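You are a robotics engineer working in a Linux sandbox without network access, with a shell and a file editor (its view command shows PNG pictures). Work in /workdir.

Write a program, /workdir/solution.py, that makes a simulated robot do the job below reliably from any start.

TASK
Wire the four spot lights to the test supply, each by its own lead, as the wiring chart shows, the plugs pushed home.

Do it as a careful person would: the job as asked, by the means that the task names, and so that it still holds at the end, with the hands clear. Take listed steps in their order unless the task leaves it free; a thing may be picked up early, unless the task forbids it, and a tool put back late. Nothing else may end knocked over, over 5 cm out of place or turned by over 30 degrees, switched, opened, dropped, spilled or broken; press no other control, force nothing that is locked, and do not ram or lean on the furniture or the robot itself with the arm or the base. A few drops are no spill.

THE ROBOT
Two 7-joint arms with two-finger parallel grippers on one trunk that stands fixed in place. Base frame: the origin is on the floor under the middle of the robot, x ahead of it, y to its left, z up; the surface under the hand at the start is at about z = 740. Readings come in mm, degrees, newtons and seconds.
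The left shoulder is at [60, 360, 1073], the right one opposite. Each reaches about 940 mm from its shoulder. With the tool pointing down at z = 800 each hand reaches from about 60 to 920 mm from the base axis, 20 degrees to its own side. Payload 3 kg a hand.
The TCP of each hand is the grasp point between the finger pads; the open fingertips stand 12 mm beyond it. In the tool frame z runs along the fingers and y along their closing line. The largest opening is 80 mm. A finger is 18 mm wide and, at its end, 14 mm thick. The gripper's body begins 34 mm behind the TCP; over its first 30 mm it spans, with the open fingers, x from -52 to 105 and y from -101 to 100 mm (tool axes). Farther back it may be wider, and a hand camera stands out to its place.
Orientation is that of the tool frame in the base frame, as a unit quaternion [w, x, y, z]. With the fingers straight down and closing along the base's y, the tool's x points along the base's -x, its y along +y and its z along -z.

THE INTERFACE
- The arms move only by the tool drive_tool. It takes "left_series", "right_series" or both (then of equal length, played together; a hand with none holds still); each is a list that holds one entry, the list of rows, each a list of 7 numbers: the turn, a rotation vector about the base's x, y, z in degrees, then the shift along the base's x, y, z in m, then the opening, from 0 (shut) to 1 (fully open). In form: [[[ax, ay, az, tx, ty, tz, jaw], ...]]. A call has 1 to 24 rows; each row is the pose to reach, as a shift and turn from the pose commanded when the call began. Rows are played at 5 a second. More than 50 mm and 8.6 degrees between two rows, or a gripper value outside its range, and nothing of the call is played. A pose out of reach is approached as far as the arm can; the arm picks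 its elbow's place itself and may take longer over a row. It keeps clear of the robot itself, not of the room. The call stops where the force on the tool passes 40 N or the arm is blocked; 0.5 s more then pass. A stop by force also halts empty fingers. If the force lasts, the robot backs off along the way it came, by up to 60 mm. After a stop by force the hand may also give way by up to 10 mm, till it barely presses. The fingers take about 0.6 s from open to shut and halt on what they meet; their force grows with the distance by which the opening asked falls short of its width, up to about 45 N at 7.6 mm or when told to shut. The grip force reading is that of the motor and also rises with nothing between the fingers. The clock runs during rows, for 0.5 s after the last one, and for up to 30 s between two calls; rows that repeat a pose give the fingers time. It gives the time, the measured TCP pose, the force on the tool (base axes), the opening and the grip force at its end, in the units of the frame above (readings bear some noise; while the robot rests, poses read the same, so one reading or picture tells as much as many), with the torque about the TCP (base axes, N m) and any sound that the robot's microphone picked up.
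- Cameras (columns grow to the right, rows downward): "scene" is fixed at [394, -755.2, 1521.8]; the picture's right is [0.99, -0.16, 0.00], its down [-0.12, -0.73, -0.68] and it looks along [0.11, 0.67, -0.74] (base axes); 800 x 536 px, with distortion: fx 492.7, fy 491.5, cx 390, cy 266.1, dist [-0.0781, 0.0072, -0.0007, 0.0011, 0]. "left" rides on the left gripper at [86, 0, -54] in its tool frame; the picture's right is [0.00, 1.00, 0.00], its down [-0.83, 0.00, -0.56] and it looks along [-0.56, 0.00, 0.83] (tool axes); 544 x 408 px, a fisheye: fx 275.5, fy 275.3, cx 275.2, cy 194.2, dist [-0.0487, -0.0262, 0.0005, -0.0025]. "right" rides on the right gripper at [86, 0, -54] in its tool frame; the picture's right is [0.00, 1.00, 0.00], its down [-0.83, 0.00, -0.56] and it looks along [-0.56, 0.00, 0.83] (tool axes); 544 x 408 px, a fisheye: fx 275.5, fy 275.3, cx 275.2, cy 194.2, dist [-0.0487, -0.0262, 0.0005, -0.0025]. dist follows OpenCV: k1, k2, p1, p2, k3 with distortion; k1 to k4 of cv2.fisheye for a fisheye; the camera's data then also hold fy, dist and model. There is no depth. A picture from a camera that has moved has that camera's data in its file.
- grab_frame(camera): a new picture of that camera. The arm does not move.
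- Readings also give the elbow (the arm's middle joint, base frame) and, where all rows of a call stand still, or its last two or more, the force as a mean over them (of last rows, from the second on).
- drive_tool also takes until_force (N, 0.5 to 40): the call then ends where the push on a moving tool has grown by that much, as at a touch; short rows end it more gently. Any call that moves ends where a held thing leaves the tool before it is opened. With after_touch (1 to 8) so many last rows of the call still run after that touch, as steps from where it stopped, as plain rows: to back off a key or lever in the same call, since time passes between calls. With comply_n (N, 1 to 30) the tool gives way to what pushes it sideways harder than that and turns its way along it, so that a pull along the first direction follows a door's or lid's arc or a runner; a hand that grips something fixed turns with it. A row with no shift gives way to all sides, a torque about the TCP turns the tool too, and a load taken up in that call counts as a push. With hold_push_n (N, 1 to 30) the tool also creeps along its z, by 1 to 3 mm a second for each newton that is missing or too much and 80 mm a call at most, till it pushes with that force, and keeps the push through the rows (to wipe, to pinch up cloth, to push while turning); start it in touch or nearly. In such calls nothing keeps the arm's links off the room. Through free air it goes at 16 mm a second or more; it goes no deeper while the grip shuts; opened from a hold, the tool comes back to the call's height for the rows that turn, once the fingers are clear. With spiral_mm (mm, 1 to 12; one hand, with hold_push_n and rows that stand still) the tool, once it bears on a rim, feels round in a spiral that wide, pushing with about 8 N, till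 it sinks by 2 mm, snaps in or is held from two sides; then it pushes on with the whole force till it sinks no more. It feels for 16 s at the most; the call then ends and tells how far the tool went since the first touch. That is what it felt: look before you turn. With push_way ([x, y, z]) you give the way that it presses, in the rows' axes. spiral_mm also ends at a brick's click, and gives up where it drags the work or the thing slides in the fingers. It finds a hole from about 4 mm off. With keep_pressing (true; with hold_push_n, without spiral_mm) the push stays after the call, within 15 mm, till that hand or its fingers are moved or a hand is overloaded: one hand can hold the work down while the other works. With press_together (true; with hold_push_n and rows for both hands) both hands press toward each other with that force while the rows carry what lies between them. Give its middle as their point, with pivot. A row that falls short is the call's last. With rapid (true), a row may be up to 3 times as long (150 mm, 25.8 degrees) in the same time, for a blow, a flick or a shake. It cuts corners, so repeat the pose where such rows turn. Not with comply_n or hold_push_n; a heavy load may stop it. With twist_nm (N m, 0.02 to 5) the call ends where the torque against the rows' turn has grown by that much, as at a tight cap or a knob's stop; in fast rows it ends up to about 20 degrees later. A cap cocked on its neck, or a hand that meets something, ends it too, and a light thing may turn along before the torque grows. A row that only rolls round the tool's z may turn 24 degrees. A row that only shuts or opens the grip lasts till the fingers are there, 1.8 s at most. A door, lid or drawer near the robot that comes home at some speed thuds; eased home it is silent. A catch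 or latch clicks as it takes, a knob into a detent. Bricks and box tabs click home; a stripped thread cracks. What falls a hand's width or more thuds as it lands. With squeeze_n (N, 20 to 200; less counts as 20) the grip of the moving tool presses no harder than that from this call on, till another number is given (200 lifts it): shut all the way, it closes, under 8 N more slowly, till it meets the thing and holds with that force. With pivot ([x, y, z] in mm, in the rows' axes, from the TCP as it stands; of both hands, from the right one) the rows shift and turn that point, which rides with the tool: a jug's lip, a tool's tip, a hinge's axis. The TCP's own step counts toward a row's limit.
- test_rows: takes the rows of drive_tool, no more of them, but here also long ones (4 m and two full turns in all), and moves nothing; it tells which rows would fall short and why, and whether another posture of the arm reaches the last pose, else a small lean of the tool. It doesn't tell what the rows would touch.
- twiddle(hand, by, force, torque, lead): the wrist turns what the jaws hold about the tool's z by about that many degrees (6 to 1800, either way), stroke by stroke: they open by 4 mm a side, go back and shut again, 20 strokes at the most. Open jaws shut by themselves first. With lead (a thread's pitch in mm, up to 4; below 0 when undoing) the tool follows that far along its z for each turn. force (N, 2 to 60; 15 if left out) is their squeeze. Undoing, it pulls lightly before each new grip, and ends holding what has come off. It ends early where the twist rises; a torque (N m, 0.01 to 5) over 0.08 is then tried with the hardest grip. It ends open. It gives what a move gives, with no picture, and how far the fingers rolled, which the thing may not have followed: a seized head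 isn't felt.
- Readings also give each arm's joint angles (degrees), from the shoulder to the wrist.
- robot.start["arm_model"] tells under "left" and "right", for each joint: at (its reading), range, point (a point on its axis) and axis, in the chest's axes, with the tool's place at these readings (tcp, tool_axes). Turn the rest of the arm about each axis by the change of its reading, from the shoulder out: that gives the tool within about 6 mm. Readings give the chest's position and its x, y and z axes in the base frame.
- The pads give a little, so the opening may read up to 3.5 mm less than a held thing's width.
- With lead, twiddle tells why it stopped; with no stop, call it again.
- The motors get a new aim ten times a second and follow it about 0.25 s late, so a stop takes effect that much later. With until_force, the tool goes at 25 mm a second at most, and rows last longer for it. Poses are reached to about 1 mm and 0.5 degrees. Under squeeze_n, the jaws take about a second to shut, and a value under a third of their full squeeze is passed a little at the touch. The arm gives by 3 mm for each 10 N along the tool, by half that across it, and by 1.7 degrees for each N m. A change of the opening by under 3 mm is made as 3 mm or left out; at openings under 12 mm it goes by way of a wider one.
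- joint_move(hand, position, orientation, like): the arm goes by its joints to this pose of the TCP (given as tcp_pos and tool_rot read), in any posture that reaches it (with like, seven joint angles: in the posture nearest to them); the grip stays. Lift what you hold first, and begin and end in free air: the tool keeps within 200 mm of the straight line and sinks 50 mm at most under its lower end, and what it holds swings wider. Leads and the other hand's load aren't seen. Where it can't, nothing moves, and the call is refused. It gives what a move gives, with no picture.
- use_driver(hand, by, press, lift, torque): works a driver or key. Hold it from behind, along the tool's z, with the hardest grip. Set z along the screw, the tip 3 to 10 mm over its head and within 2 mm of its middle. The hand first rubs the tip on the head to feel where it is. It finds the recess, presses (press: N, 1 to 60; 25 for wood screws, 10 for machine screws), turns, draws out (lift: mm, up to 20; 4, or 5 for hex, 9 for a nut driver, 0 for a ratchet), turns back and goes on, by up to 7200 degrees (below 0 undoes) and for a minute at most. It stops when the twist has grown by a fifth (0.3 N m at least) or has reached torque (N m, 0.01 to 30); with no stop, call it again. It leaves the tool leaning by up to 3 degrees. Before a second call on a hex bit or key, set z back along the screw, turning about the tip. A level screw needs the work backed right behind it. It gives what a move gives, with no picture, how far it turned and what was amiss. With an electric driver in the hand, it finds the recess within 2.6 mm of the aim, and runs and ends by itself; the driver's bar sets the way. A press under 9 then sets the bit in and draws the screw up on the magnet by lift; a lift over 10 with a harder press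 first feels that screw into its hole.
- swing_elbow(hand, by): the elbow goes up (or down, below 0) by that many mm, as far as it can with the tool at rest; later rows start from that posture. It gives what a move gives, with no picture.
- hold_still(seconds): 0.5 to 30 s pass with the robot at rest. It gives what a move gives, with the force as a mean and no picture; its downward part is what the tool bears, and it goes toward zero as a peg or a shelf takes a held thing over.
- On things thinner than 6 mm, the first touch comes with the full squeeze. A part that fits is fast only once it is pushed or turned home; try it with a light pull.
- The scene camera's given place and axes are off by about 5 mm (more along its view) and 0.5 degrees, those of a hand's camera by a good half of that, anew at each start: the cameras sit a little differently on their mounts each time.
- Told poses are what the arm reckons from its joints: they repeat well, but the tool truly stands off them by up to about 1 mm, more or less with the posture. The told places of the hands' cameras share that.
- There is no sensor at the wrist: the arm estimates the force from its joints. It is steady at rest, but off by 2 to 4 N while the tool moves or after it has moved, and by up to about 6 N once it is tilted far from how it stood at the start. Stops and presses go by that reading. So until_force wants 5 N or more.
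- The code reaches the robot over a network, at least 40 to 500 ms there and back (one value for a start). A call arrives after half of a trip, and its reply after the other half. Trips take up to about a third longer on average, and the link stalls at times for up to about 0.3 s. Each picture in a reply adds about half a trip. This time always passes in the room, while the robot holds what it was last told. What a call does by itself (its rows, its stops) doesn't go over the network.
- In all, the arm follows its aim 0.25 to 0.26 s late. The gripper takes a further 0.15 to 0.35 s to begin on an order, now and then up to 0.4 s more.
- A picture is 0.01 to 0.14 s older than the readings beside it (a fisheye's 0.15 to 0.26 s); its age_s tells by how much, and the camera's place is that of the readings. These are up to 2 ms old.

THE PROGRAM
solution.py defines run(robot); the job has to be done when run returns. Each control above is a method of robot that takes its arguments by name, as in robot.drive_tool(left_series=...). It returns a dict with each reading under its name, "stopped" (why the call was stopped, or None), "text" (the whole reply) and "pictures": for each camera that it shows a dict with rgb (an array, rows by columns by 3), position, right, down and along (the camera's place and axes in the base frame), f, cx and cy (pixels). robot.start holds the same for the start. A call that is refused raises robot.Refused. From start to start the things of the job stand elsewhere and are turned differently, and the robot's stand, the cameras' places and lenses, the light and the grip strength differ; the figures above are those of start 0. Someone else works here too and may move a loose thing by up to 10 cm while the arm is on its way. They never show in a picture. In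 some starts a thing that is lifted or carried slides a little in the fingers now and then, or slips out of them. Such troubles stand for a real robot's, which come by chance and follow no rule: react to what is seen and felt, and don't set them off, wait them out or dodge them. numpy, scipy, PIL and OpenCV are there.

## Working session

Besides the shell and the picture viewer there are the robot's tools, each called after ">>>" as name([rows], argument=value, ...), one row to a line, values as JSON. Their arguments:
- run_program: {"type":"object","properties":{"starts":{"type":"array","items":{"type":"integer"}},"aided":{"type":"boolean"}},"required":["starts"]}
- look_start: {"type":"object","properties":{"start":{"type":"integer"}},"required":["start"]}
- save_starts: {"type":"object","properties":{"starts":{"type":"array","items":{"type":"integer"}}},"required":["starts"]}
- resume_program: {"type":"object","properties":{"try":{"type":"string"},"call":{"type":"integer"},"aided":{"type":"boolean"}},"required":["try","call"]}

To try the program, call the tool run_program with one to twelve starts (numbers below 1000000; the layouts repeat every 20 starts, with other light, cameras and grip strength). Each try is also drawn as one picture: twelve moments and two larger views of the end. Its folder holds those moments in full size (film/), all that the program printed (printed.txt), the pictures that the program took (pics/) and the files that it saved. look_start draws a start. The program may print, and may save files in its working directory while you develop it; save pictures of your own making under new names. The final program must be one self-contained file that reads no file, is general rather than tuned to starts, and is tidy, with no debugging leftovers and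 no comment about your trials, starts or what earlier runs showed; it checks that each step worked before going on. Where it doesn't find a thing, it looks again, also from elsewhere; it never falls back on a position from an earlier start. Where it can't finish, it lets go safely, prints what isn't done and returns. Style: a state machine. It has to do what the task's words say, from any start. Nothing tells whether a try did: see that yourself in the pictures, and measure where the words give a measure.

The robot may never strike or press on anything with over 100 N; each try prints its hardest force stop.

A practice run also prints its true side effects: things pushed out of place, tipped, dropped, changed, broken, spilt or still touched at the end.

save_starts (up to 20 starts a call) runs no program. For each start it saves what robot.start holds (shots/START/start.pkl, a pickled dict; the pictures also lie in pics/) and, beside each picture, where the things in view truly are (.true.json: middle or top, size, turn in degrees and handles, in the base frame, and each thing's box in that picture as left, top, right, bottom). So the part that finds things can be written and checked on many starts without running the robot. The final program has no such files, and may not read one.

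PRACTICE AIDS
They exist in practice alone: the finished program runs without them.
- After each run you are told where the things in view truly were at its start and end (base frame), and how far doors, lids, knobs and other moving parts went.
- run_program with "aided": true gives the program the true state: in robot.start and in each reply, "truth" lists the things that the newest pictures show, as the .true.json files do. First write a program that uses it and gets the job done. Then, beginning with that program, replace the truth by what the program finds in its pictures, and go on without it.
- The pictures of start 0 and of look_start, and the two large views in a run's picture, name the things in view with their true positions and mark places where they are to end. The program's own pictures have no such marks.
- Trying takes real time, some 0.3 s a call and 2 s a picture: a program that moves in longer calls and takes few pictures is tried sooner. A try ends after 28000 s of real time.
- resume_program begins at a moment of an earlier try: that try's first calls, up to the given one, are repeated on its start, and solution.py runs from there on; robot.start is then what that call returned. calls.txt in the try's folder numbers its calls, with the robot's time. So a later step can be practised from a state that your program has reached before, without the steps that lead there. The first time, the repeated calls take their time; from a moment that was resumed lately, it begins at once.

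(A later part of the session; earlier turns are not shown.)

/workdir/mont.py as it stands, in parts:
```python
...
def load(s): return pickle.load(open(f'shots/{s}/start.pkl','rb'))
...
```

View /workdir/v/m_scene_0.png

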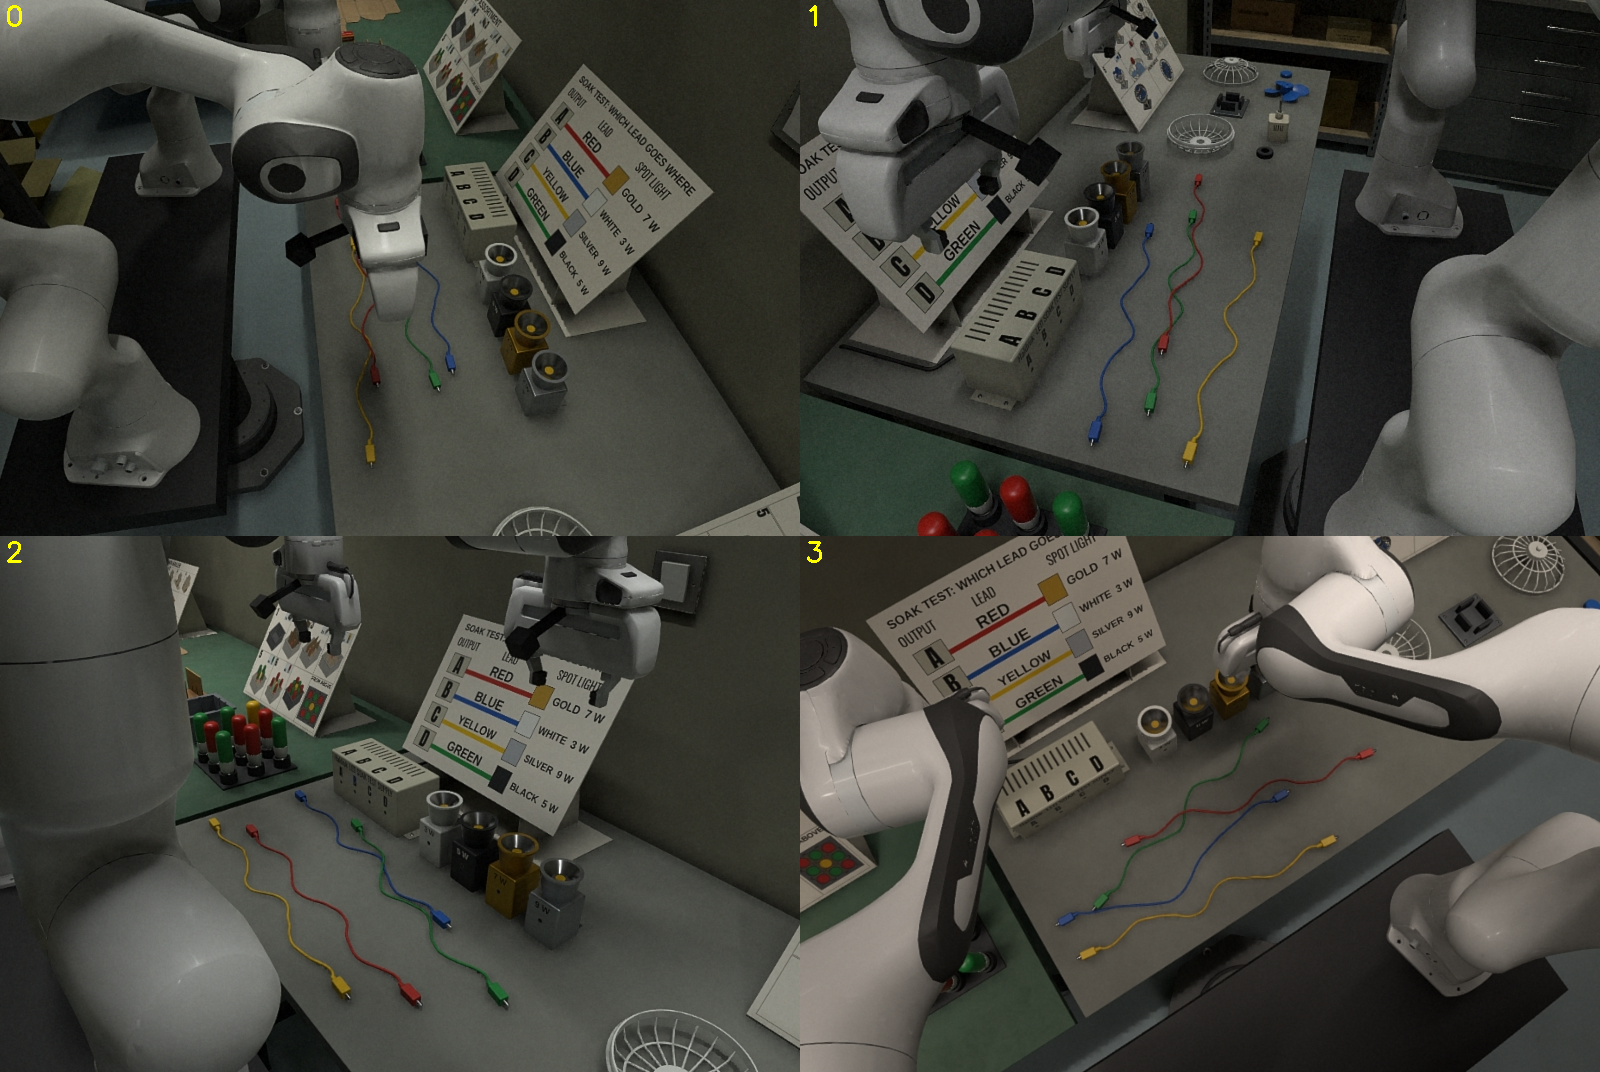

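View /workdir/v/m_right_0.png

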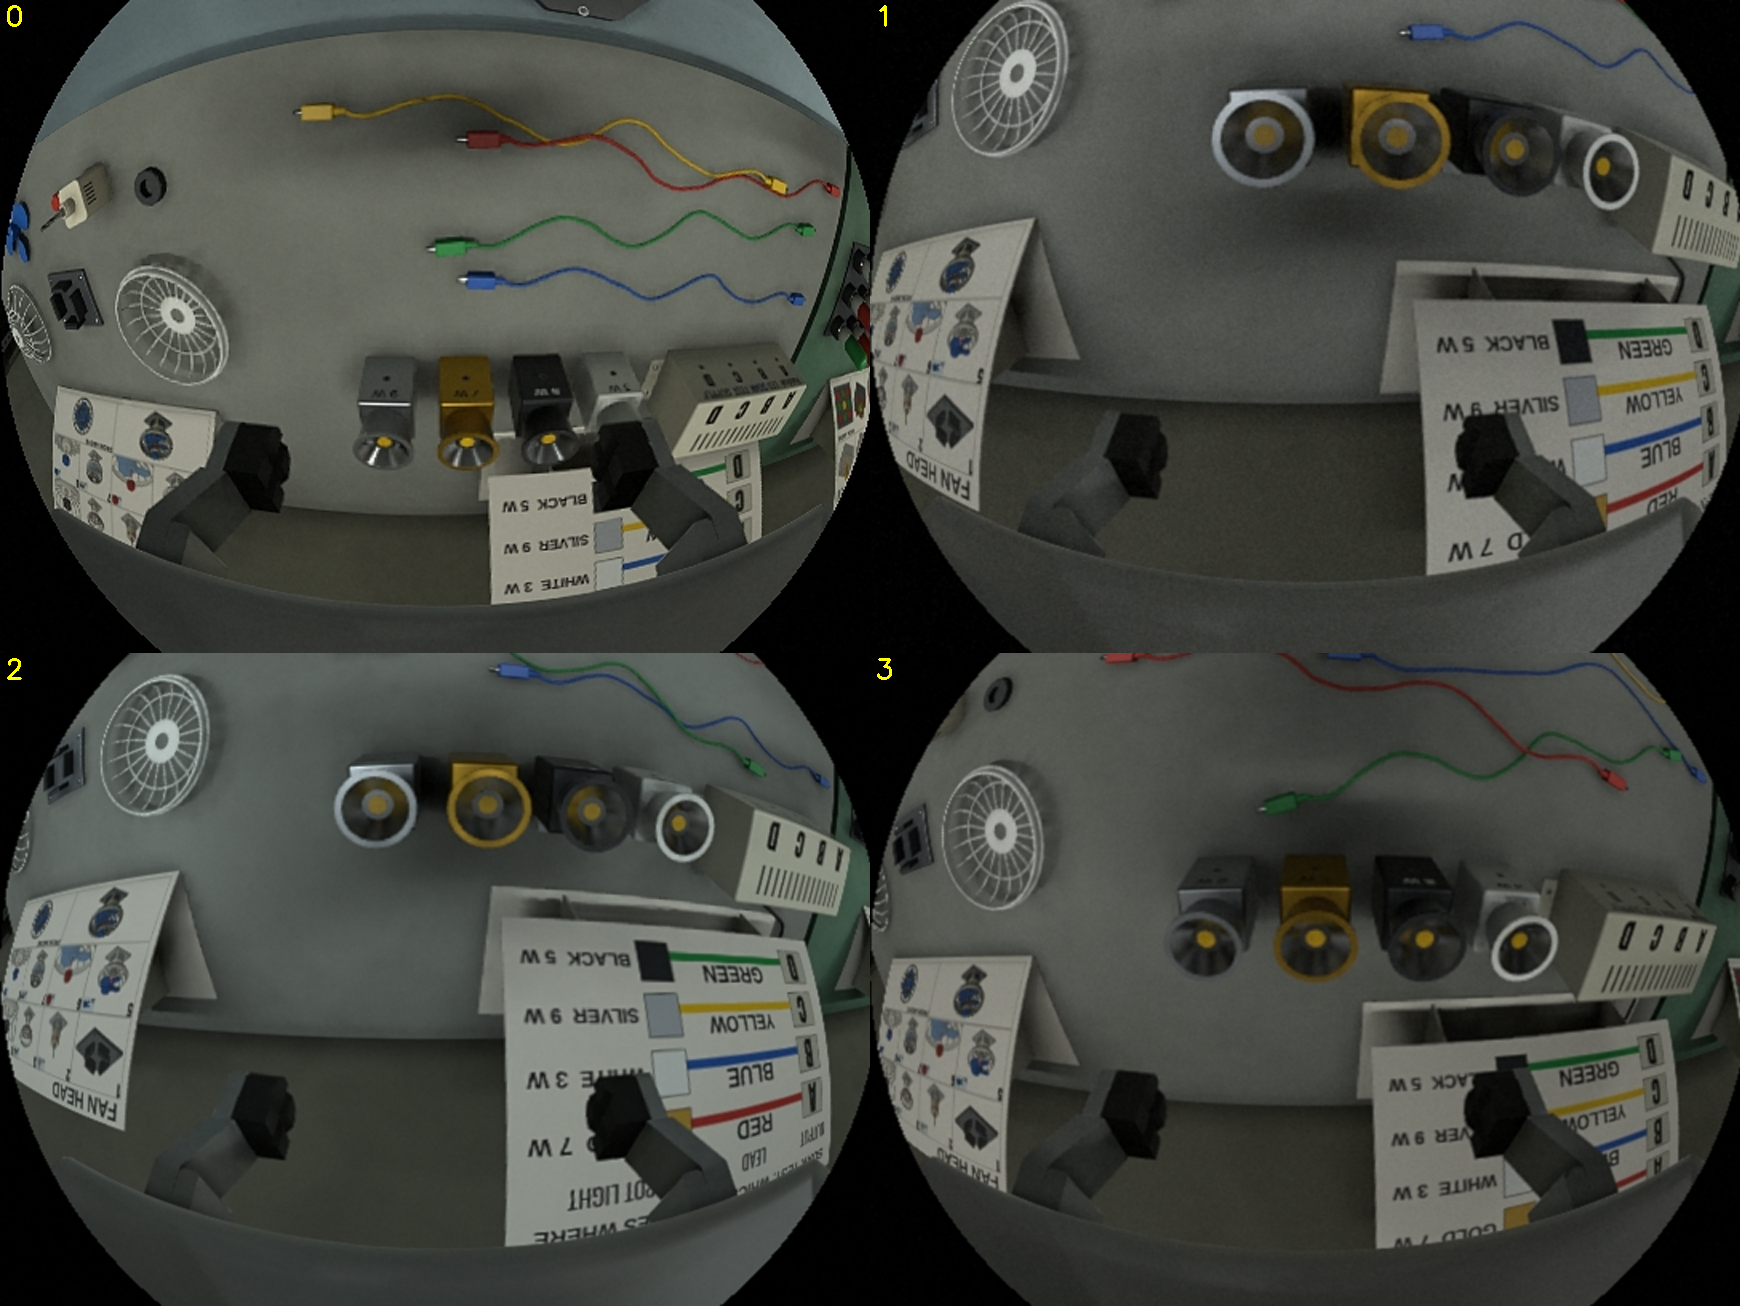

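View /workdir/v/m_left_0.png

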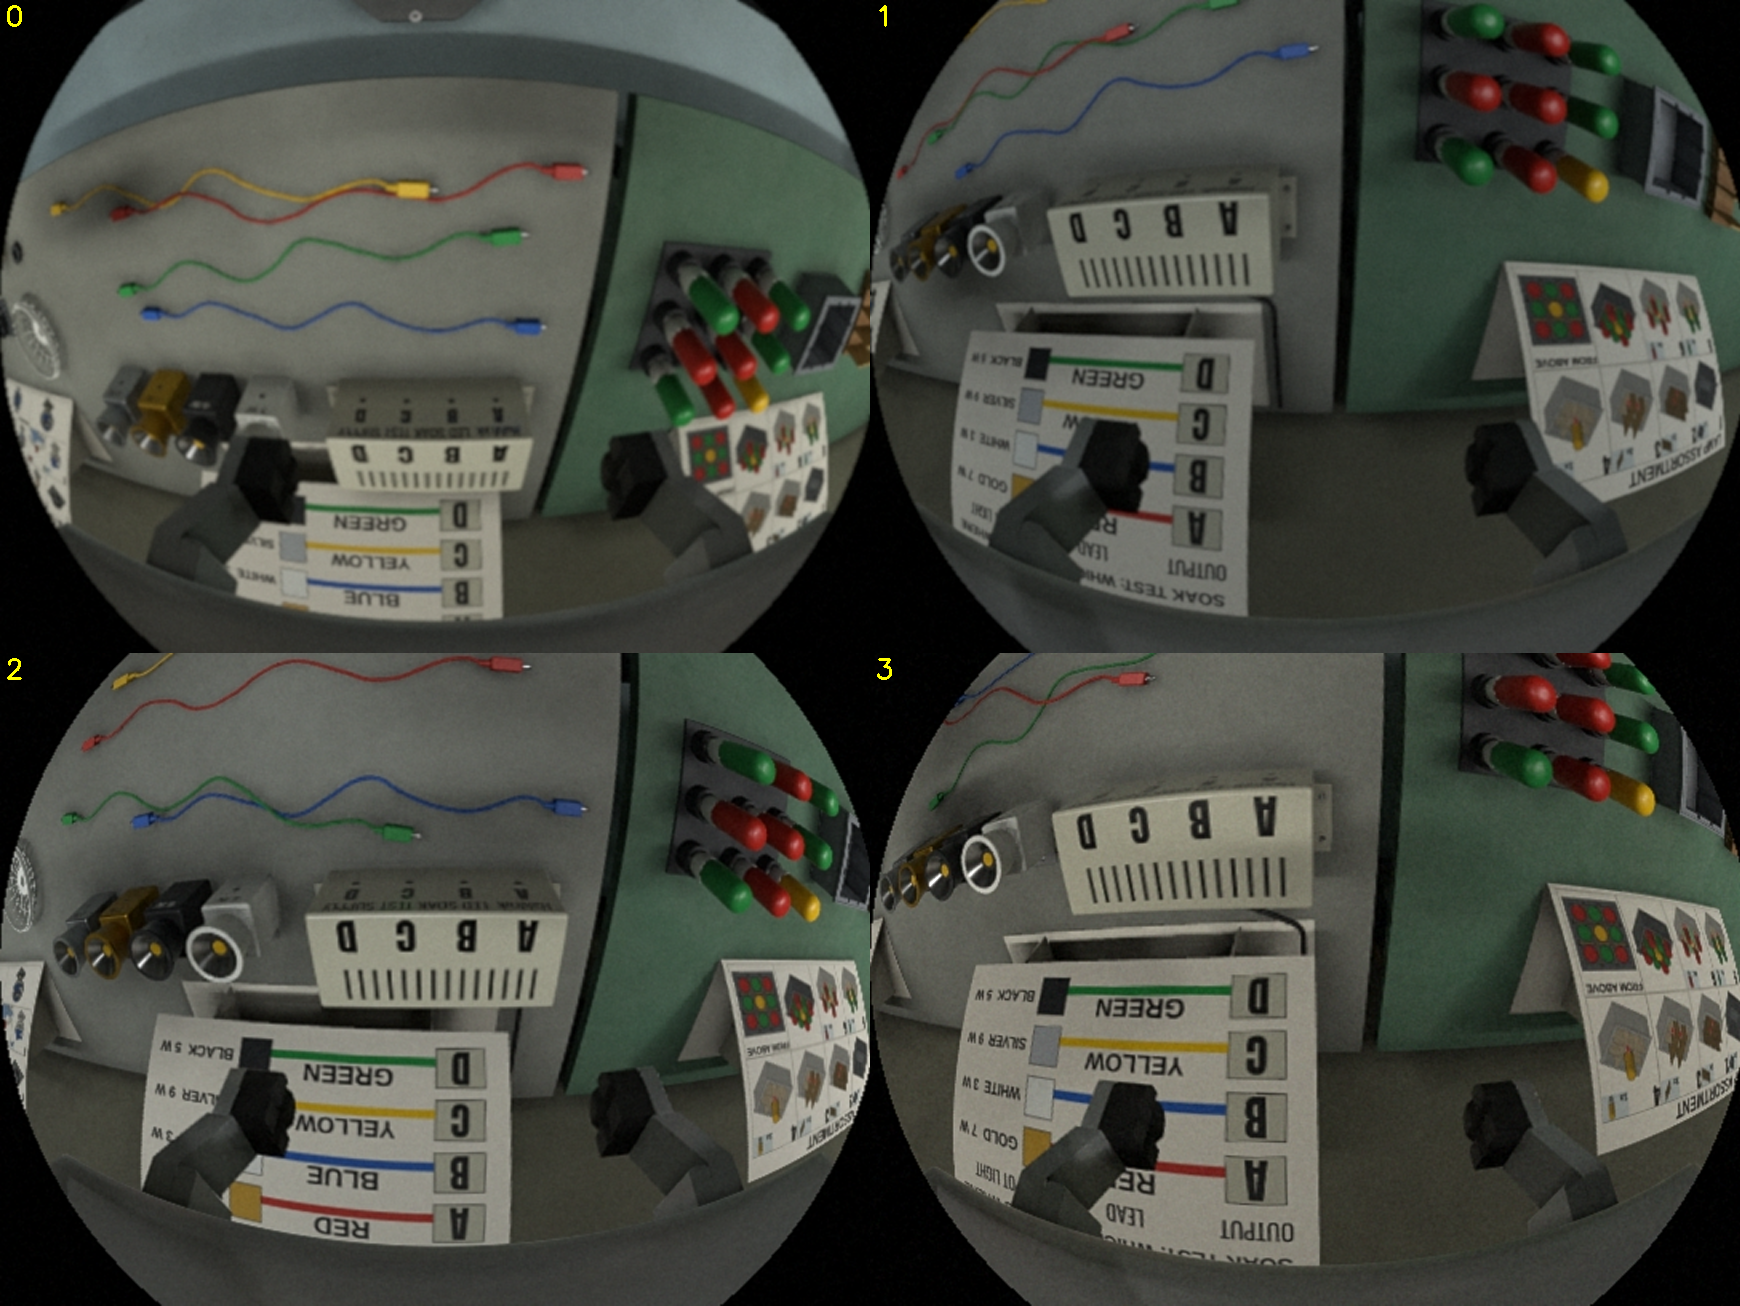

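View /workdir/v/m_scene_1.png

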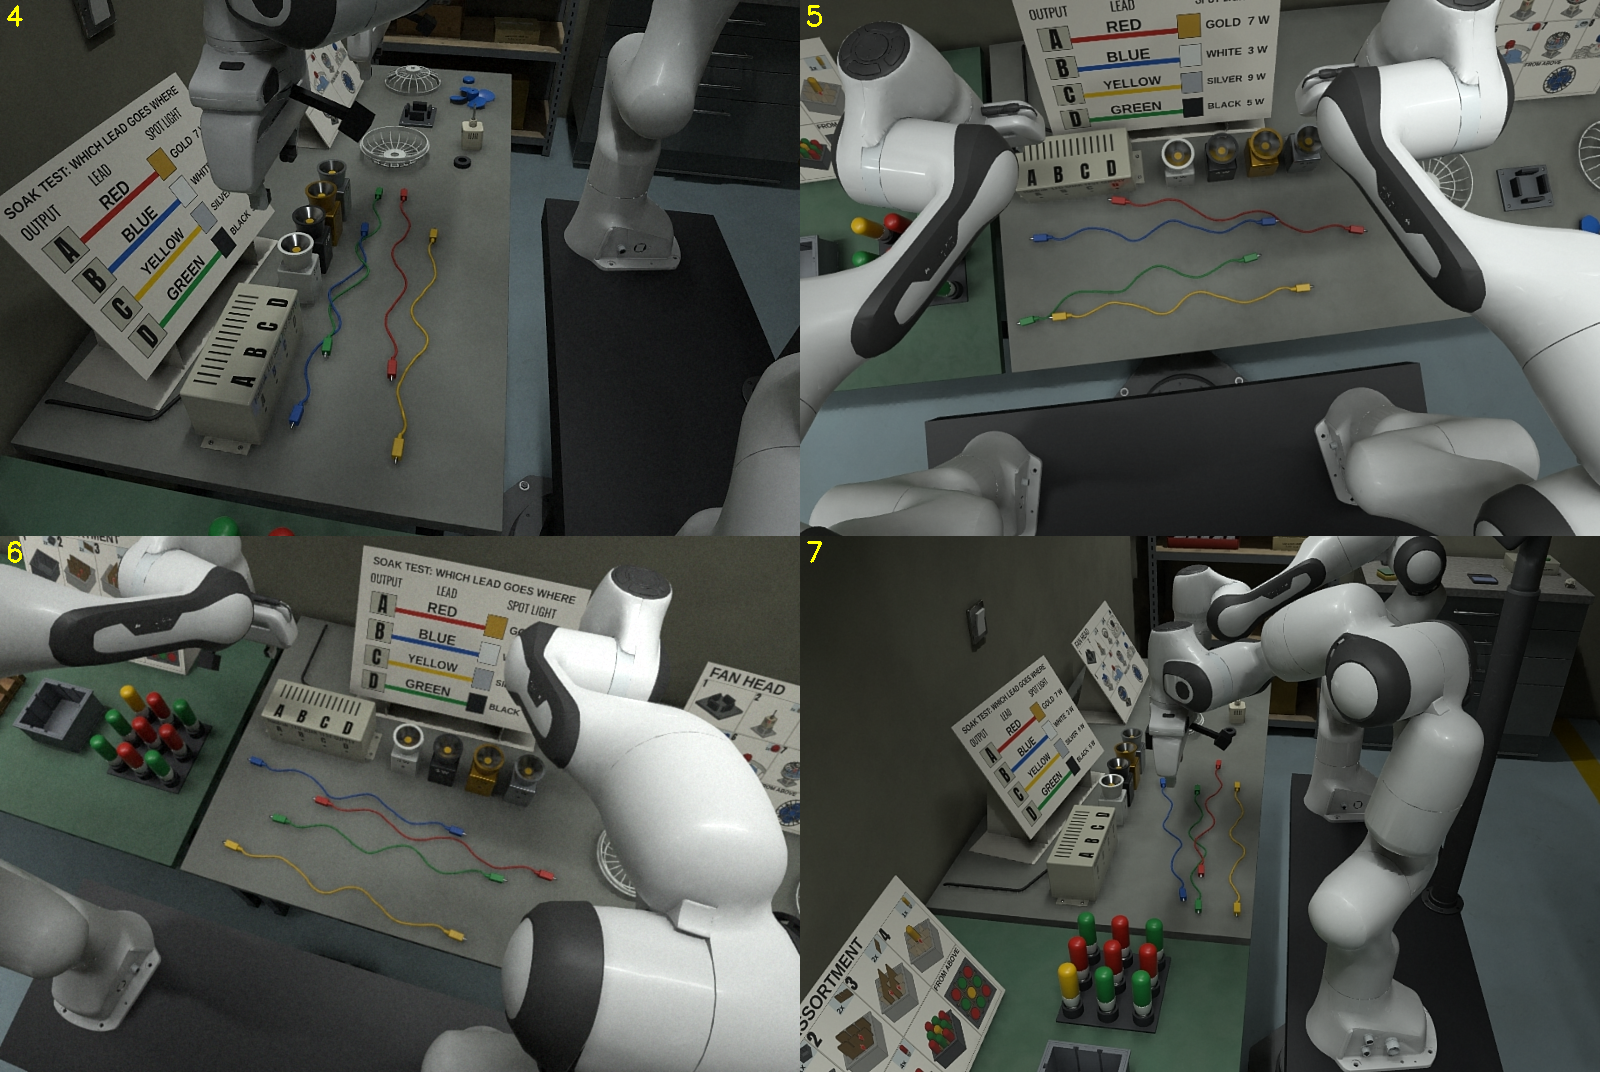

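View /workdir/v/m_scene_2.png

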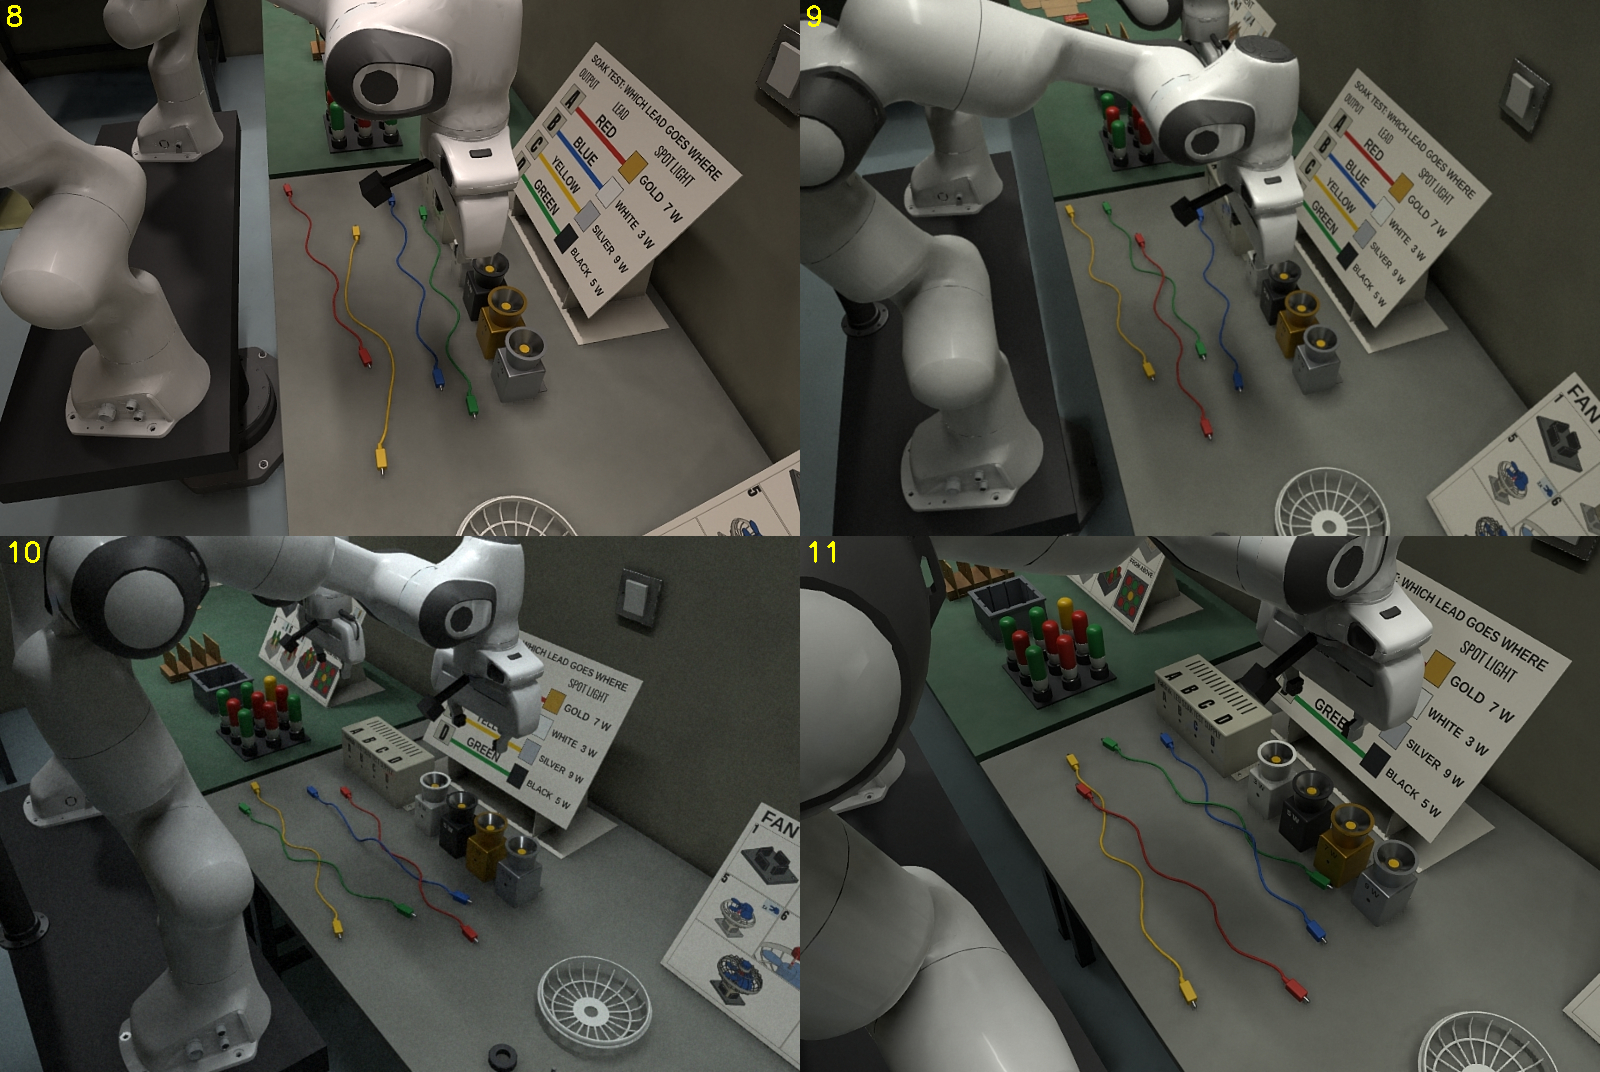

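View /workdir/v/m_scene_3.png

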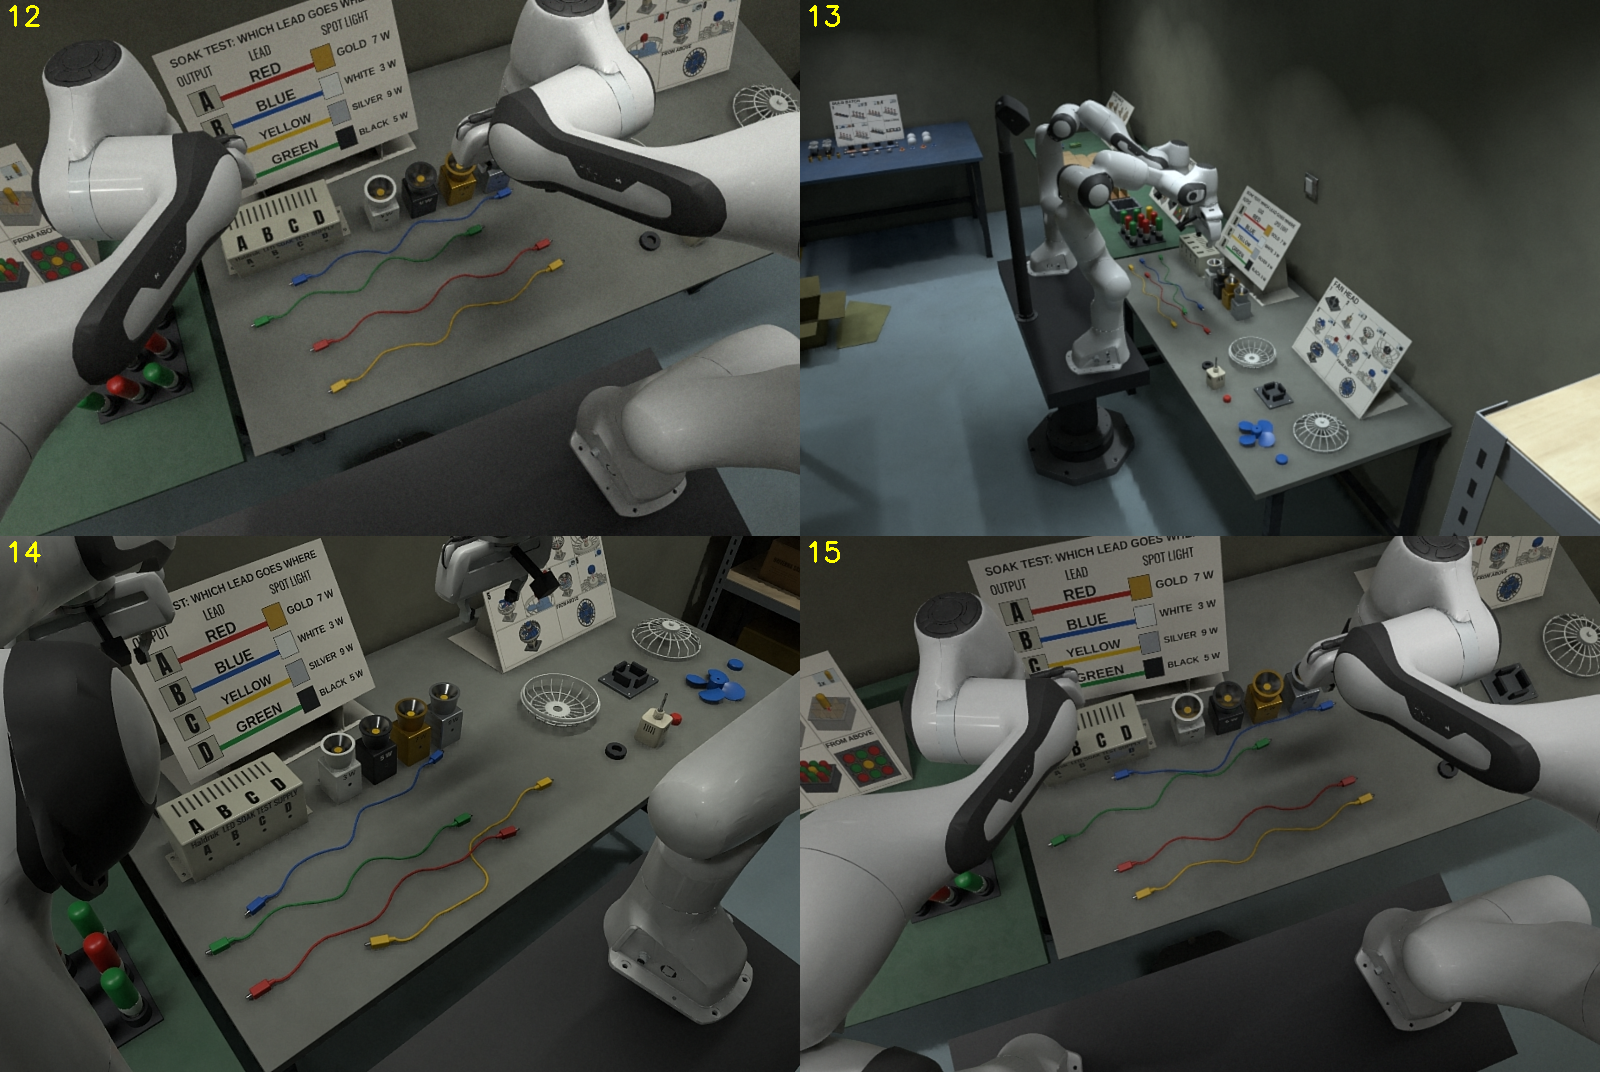

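View /workdir/v/m_scene_4.png

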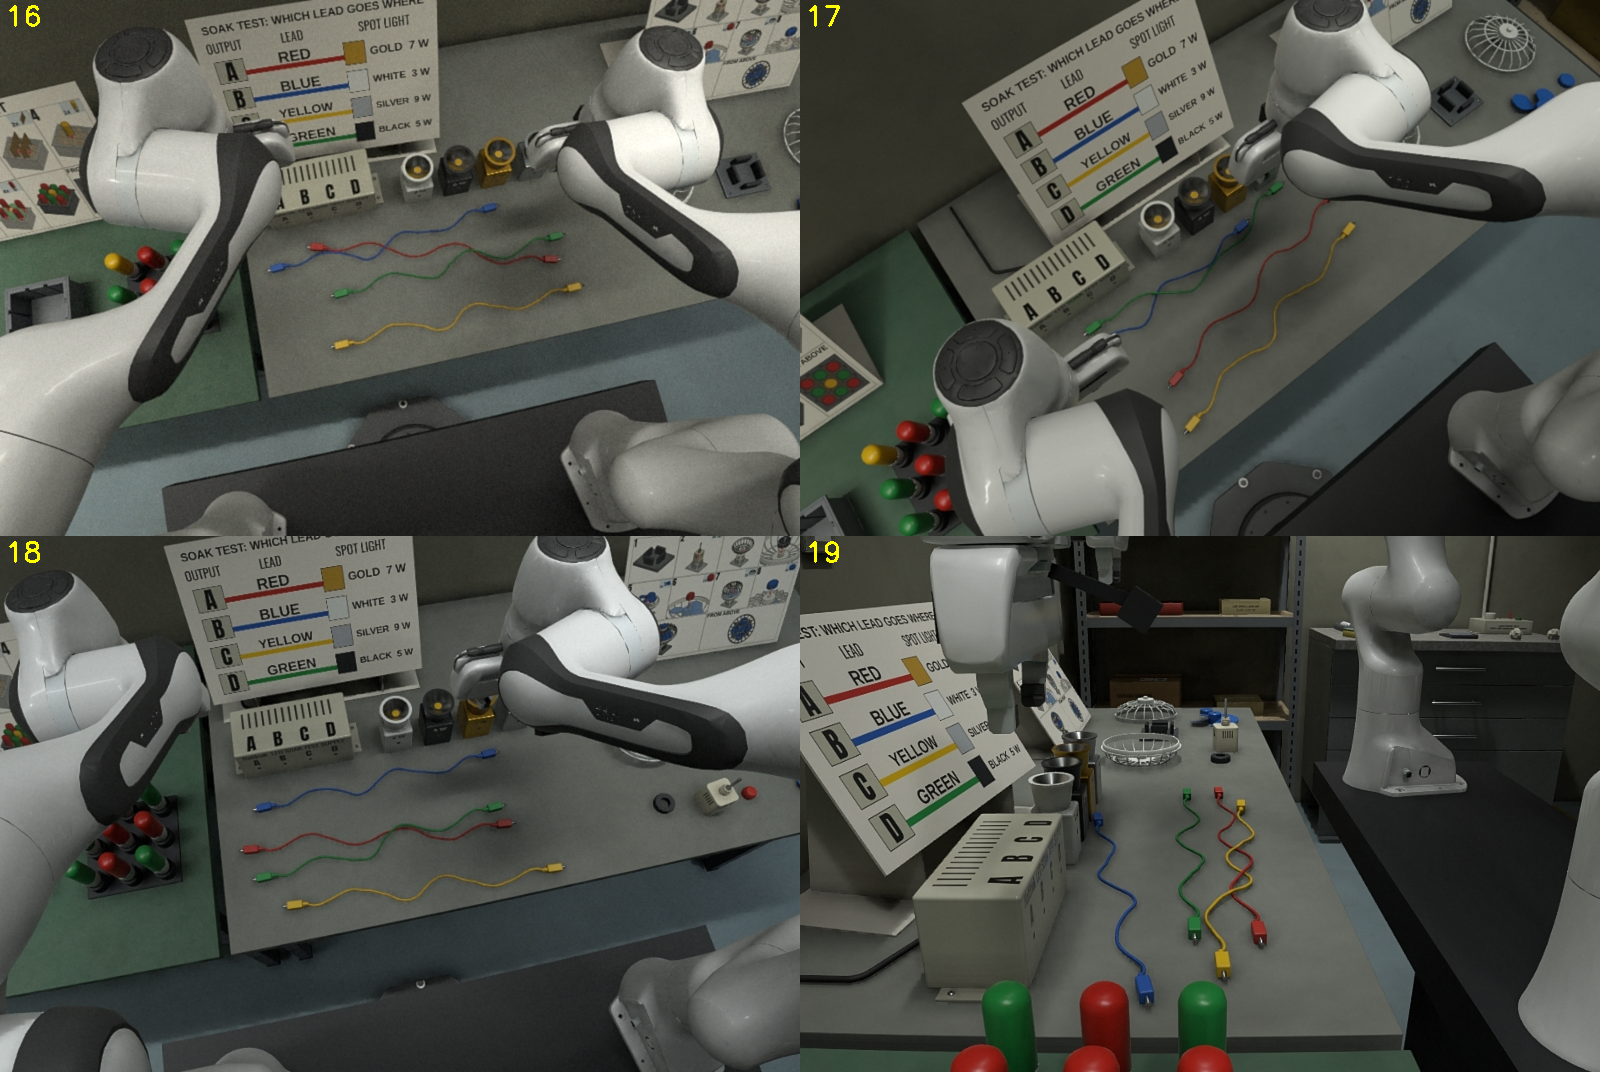

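```bash
cd /workdir; python3 -c "
import json,numpy as np
for s in range(20):
    T={}
    seen=set();out=[]
    for c in ['scene','left','right']:
        for t in json.load(open(f'shots/{s}/pics/000_{c}.true.json'))['things']:
            k=(t['name'],tuple(t['centre']))
            if k in seen: continue
            seen.add(k); out.append(t)
    line=''
    for col in ['red','blue','yellow','green']:
        ps=sorted([t['centre'] for t in out if t['name']==col+' plug'],key=lambda c:-c[1])
        line+=col[0]+' '+' '.join('(%d,%d,%d)'%tuple(p) for p in ps)+'  '
    print(s,line)
    print('     ',[(t['name'],t['centre'][:2]) for t in out if 'plug' not in t['name'] and 'lead' not in t['name']][:4])
"
```

```text
0 r (423,163,747) (438,-318,747)  b (596,142,747) (577,-315,747)  y (443,23,747) (409,-457,747)  g (490,110,747) (541,-345,747)  
      [('green stick lamp', [516.0, 311.0]), ('red stick lamp', [580.0, 311.0]), ('guard nut', [455.0, -655.0]), ('red stick lamp', [516.0, 375.0])]
1 r (412,133,747) (479,-344,747)  b (456,313,747) (527,-139,747)  y (320,308,747) (313,-173,747)  g (397,246,747) (456,-208,747)  
      [('green stick lamp', [544.0, 461.0]), ('red stick lamp', [480.0, 461.0]), ('green stick lamp', [416.0, 461.0]), ('red stick lamp', [544.0, 525.0])]
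2 r (369,196,747) (363,-285,747)  b (506,259,747) (490,-198,747)  y (321,258,747) (297,-223,747)  g (536,98,747) (454,-352,747)  
      [('light switch rocker', [935.0, -200.0]), ('red stick lamp', [480.0, 411.0]), ('green stick lamp', [544.0, 411.0]), ('wiring chart', [810.0, -3.0])]
3 r (465,26,747) (368,-445,747)  b (406,202,747) (389,-255,747)  y (333,198,747) (268,-279,747)  g (401,132,747) (526,-308,747)  
      [('green stick lamp', [544.0, 361.0]), ('red stick lamp', [480.0, 361.0]), ('red stick lamp', [544.0, 425.0]), ('green stick lamp', [416.0, 361.0])]
4 r (417,34,747) (471,-445,747)  b (540,140,747) (530,-309,747)  y (386,170,747) (391,-312,747)  g (528,5,747) (526,-442,747)  
      [('wiring chart', [805.0, -52.0]), ('bowl guard', [520.0, -620.0]), ('green stick lamp', [544.0, 361.0]), ('red stick lamp', [480.0, 361.0])]
5 r (558,62,747) (443,-405,747)  b (500,226,747) (479,-231,747)  y (339,202,747) (339,-280,747)  g (338,267,747) (411,-185,747)  
      [('green stick lamp', [544.0, 411.0]), ('red stick lamp', [480.0, 411.0]), ('green stick lamp', [416.0, 411.0]), ('red stick lamp', [544.0, 475.0])]
6 r (464,80,747) (438,-401,747)  b (512,249,747) (479,-207,747)  y (317,223,747) (273,-257,747)  g (400,151,747) (405,-307,747)  
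      [('green stick lamp', [544.0, 411.0]), ('red stick lamp', [480.0, 411.0]), ('wiring chart', [792.0, -115.0]), ('green stick lamp', [416.0, 411.0])]
7 r (363,-30,747) (370,-506,747)  b (393,54,747) (510,-389,747)  y (274,85,747) (309,-395,747)  g (355,87,747) (413,-366,747)  
      [('green stick lamp', [416.0, 261.0]), ('red stick lamp', [480.0, 261.0]), ('green stick lamp', [544.0, 261.0]), ('red stick lamp', [416.0, 325.0])]
8 r (282,103,747) (383,-368,747)  b (501,29,747) (491,-429,747)  y (411,-65,747) (378,-545,747)  g (558,-29,747) (529,-485,747)  
      [('red stick lamp', [480.0, 261.0]), ('green stick lamp', [544.0, 261.0]), ('green stick lamp', [416.0, 261.0]), ('red stick lamp', [480.0, 325.0])]
9 r (396,73,747) (395,-407,747)  b (543,120,747) (476,-332,747)  y (268,210,747) (332,-267,747)  g (350,198,747) (434,-247,747)  
      [('green stick lamp', [544.0, 361.0]), ('red stick lamp', [480.0, 361.0]), ('green stick lamp', [416.0, 361.0]), ('red stick lamp', [544.0, 425.0])]
10 r (516,34,747) (470,-443,747)  b (458,78,747) (513,-366,747)  y (362,165,747) (293,-307,747)  g (309,105,747) (413,-336,747)  
      [('green stick lamp', [544.0, 311.0]), ('red stick lamp', [480.0, 311.0]), ('green stick lamp', [416.0, 311.0]), ('red stick lamp', [544.0, 375.0])]
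11 r (360,82,747) (418,-396,747)  b (545,110,747) (499,-344,747)  y (378,157,747) (300,-319,747)  g (456,160,747) (562,-282,747)  
      [('wiring chart', [796.0, -152.0]), ('green stick lamp', [544.0, 361.0]), ('red stick lamp', [480.0, 361.0]), ('red stick lamp', [544.0, 425.0])]
12 r (389,87,747) (427,-393,747)  b (529,85,747) (562,-372,747)  y (305,80,747) (377,-396,747)  g (473,178,747) (505,-278,747)  
      [('green stick lamp', [544.0, 361.0]), ('red stick lamp', [480.0, 361.0]), ('green stick lamp', [416.0, 361.0]), ('red stick lamp', [544.0, 425.0])]
13 r (376,115,747) (439,-362,747)  b (398,241,747) (485,-202,747)  y (333,204,747) (341,-277,747)  g (487,244,747) (413,-208,747)  
      [('green stick lamp', [544.0, 411.0]), ('red stick lamp', [480.0, 411.0]), ('green stick lamp', [416.0, 411.0]), ('wiring chart', [796.0, -68.0])]
14 r (346,156,747) (338,-329,747)  b (473,90,747) (561,-359,747)  y (304,-25,747) (381,-469,747)  g (444,169,747) (408,-287,747)  
      [('green stick lamp', [544.0, 311.0]), ('red stick lamp', [480.0, 311.0]), ('wiring chart', [814.0, -132.0]), ('red stick lamp', [544.0, 375.0])]
15 r (369,90,747) (395,-391,747)  b (553,43,747) (567,-415,747)  y (309,71,747) (349,-409,747)  g (460,200,747) (528,-253,747)  
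      [('green stick lamp', [544.0, 361.0]), ('red stick lamp', [480.0, 361.0]), ('wiring chart', [783.0, -25.0]), ('green stick lamp', [416.0, 361.0])]
16 r (570,112,747) (445,-352,747)  b (544,199,747) (580,-257,747)  y (363,99,747) (378,-382,747)  g (465,82,747) (490,-376,747)  
      [('green stick lamp', [594.0, 361.0]), ('red stick lamp', [530.0, 361.0]), ('green stick lamp', [466.0, 361.0]), ('wiring chart', [826.0, 27.0])]
17 r (469,22,747) (578,-447,747)  b (586,197,747) (633,-258,747)  y (389,46,747) (500,-423,747)  g (637,88,747) (657,-369,747)  
      [('green stick lamp', [516.0, 361.0]), ('red stick lamp', [580.0, 361.0]), ('green stick lamp', [644.0, 361.0]), ('red stick lamp', [516.0, 425.0])]
18 r (475,300,747) (429,-180,747)  b (556,266,747) (581,-191,747)  y (354,233,747) (325,-247,747)  g (417,282,747) (466,-172,747)  
      [('green stick lamp', [594.0, 461.0]), ('red stick lamp', [530.0, 461.0]), ('green stick lamp', [466.0, 461.0]), ('red stick lamp', [594.0, 525.0])]
19 r (349,199,747) (370,-276,747)  b (466,301,747) (565,-146,747)  y (391,260,747) (336,-206,747)  g (418,189,747) (425,-268,747)  
      [('green stick lamp', [544.0, 461.0]), ('red stick lamp', [480.0, 461.0]), ('green stick lamp', [416.0, 461.0]), ('red stick lamp', [544.0, 525.0])]
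```

```bash
cd /workdir; cat > base.py <<'EOF'
import numpy as np, cv2, json, pickle
from scipy.spatial.transform import Rotation as Rot
class Cam:
    def __init__(s,d,rgb=None):
        s.rgb=d.get('rgb') if rgb is None else rgb
        s.p=np.array(d['position'],float)
        M=np.array([d['right'],d['down'],d['along']],float).T
        u,_,vt=np.linalg.svd(M); s.R=u@vt
        s.fx=d['f']; s.fy=d.get('fy',d['f']); s.cx=d['cx']; s.cy=d['cy']; s.k=np.array(d['dist'],float); s.model=d['model']
    def proj(s,P):
        q=(np.asarray(P,float)-s.p)@s.R
        x,y,z=q[...,0],q[...,1],q[...,2]
        if s.model=='fisheye':
            r=np.hypot(x,y)+1e-12; t=np.arctan2(r,z); t2=t*t; k=s.k
            td=t*(1+t2*(k[0]+t2*(k[1]+t2*(k[2]+t2*k[3]))))
            a,b=x/r*td,y/r*td
        else:
            a,b=x/z,y/z; r2=a*a+b*b; k=s.k; g=1+r2*(k[0]+r2*(k[1]+r2*k[4]))
            a,b=a*g+2*k[2]*a*b+k[3]*(r2+2*a*a), b*g+k[2]*(r2+2*b*b)+2*k[3]*a*b
        return np.stack([s.fx*a+s.cx,s.fy*b+s.cy],-1)
    def ray(s,uv):
        uv=np.asarray(uv,float); a=(uv[...,0]-s.cx)/s.fx; b=(uv[...,1]-s.cy)/s.fy; k=s.k
        if s.model=='fisheye':
            td=np.hypot(a,b)+1e-12; t=td.copy()
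            for _ in range(20):
                t2=t*t; t=td/(1+t2*(k[0]+t2*(k[1]+t2*(k[2]+t2*k[3])))); t=np.clip(t,0,1.4)
            q=np.stack([a/td*np.sin(t),b/td*np.sin(t),np.cos(t)],-1)
        else:
            x,y=a.copy(),b.copy()
            for _ in range(10):
                r2=x*x+y*y; g=1+r2*(k[0]+r2*(k[1]+r2*k[4]))
                x,y=(a-2*k[2]*x*y-k[3]*(r2+2*x*x))/g,(b-k[2]*(r2+2*y*y)-2*k[3]*x*y)/g
            q=np.stack([x,y,np.ones_like(x)],-1); q/=np.linalg.norm(q,axis=-1,keepdims=True)
        return q@s.R.T
    def onz(s,uv,z):
        d=s.ray(uv); return s.p+d*((z-s.p[2])/d[...,2])[...,None]
def loadpic(path):
    d=json.load(open(path+'.json')); rgb=cv2.imread(path+'.png')[:,:,::-1].copy(); return Cam(d,rgb)
def load(s): return pickle.load(open(f'shots/{s}/start.pkl','rb'))
def tri(cams,uvs):
    A=np.zeros((3,3)); b=np.zeros(3)
    for c,uv in zip(cams,uvs):
        d=c.ray(np.array(uv,float)); M=np.eye(3)-np.outer(d,d); A+=M; b+=M@c.p
    X=np.linalg.solve(A,b); return X,[np.round(c.proj(X)-uv,1) for c,uv in zip(cams,uvs)]
EOF
python3 -c "
from base import *
d=load(0); L=Cam(d['pictures']['left']); R=Cam(d['pictures']['right'])
k=1.6
print('holeA',tri([L,R],[(496/k,400/k),(784/k,357/k)]))
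print('holeD',tri([L,R],[(362/k,399/k),(706/k,367/k)]))
print('white hole',tri([L,R],[(258/k,390/k),(613/k,370/k)]))
print('silver hole',tri([L,R],[(126/k,379/k),(385/k,378/k)]))
print('supply top front right',tri([L,R],[(327/k,440/k),(693/k,405/k)]))
print('silver led',tri([L,R],[(111/k,432/k),(385/k,441/k)]))
"

```

```text
holeA (array([662.31559647, 109.71392875, 791.75579684]), [array([-0.2, -2.6]), array([0.2, 2.1])])
holeD (array([671.21115889, -38.16248429, 784.90121173]), [array([-0.1, -1.7]), array([0.1, 1.6])])
white hole (array([ 670.76698044, -167.90309772,  779.92793926]), [array([-0.1, -1.2]), array([0.1, 1.3])])
silver hole (array([ 689.44582812, -416.67914085,  766.61109865]), [array([-0. , -0.7]), array([0. , 0.9])])
supply top front right (array([687.81819576, -73.50461597, 831.33098609]), [array([-0.1, -2.8]), array([0.2, 2.7])])
silver led (array([ 706.16769772, -409.99901955,  850.45463547]), [array([-0.1, -3.8]), array([0.4, 5.5])])
```

```bash
cd /workdir; cat > mot.py <<'EOF'
import numpy as np, cv2, time
from scipy.spatial.transform import Rotation as Rot
DOWN=Rot.from_quat([0,1,0,0])
def ori(yaw,tilt=0.0):
    return Rot.from_euler('z',yaw,degrees=True)*Rot.from_euler('y',-tilt,degrees=True)*DOWN
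class Rig:
    def __init__(s,robot):
        s.r=robot; s.last=robot.start; s.jaw={h:min(1,robot.start[h+'_finger_gap']/80) for h in ('left','right')}
    def pose(s,h):
        q=s.last[h+'_tool_rot']; return np.array(s.last[h+'_tcp_pos'],float),Rot.from_quat([q[1],q[2],q[3],q[0]])
    def rows(s,h,p,R,jaw,n):
        p0,R0=s.pose(h); rv=(R*R0.inv()).as_rotvec(degrees=True); d=(np.array(p)-p0)/1000
        return [[*map(float,rv*k/n),*map(float,d*k/n),float(jaw)] for k in range(1,n+1)]
    def go(s,step=40,**kw):
        tg={h:kw.pop(h) for h in ('left','right') if h in kw}
        n=1
        for h,t in tg.items():
            p0,R0=s.pose(h); n=max(n,int(np.ceil(np.linalg.norm(np.array(t[0])-p0)/step)),int(np.ceil(np.degrees((t[1]*R0.inv()).magnitude())/8)))
        a={}
        for h,t in tg.items():
            if len(t)>2: s.jaw[h]=t[2]
            a[h+'_series']=[s.rows(h,t[0],t[1],s.jaw[h],n)]
        t0=time.time()
        s.last=s.r.drive_tool(**a,**kw)
        print('go',n,'%.1fs'%(time.time()-t0),'t',s.last['t'],s.last['stopped'],list(s.last.get('pictures',{})))
        for h,t in tg.items():
            p,R=s.pose(h); print('   ',h,p,'err',np.round(p-t[0],1),np.round((R*t[1].inv()).as_rotvec(degrees=True),2),'F',s.last[h+'_force'],'gap',s.last[h+'_finger_gap'],s.last[h+'_grip_force'],s.last[h+'_joint angles'])
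        return s.last
    def snap(s,c):
        t0=time.time(); r=s.r.grab_frame(camera=c); print('snap',c,'%.1fs'%(time.time()-t0)); return r
EOF
cat mot.py > solution.py; cat >> solution.py <<'EOF'
def run(robot):
    g=Rig(robot)
    r=g.go(left=([520,40,950],ori(0,0)),right=([520,-330,950],ori(0,0)))
    print(r['text']); print(r.keys())
    r=g.snap('left'); print(r['text']); print(r.keys())
    g.snap('right')
    g.go(left=([590,40,840],ori(0,20)),right=([600,-330,840],ori(0,20)))
    g.snap('left'); g.snap('right'); g.snap('scene')
    g.go(left=([620,90,810],ori(0,15),0.2),right=([630,-250,810],ori(0,15),0.2))
    g.snap('left'); g.snap('right'); g.snap('scene')
    g.go(left=([500,100,850],ori(0,0),1),right=([480,-300,850],ori(0,0),1))
    g.go(left=([440,150,790],ori(0,0),1),right=([500,-330,790],ori(0,0),1))
    g.snap('left'); g.snap('right')
    g.go(left=([480,60,950],ori(0,0),0.18),right=([450,-220,950],ori(90,45),1))
    g.snap('right'); g.snap('scene')
    print(robot.test_rows(left_series=[[[0,0,90,0,0,-0.15,1]]])['text'])
EOF
```

```text
(no output)
```

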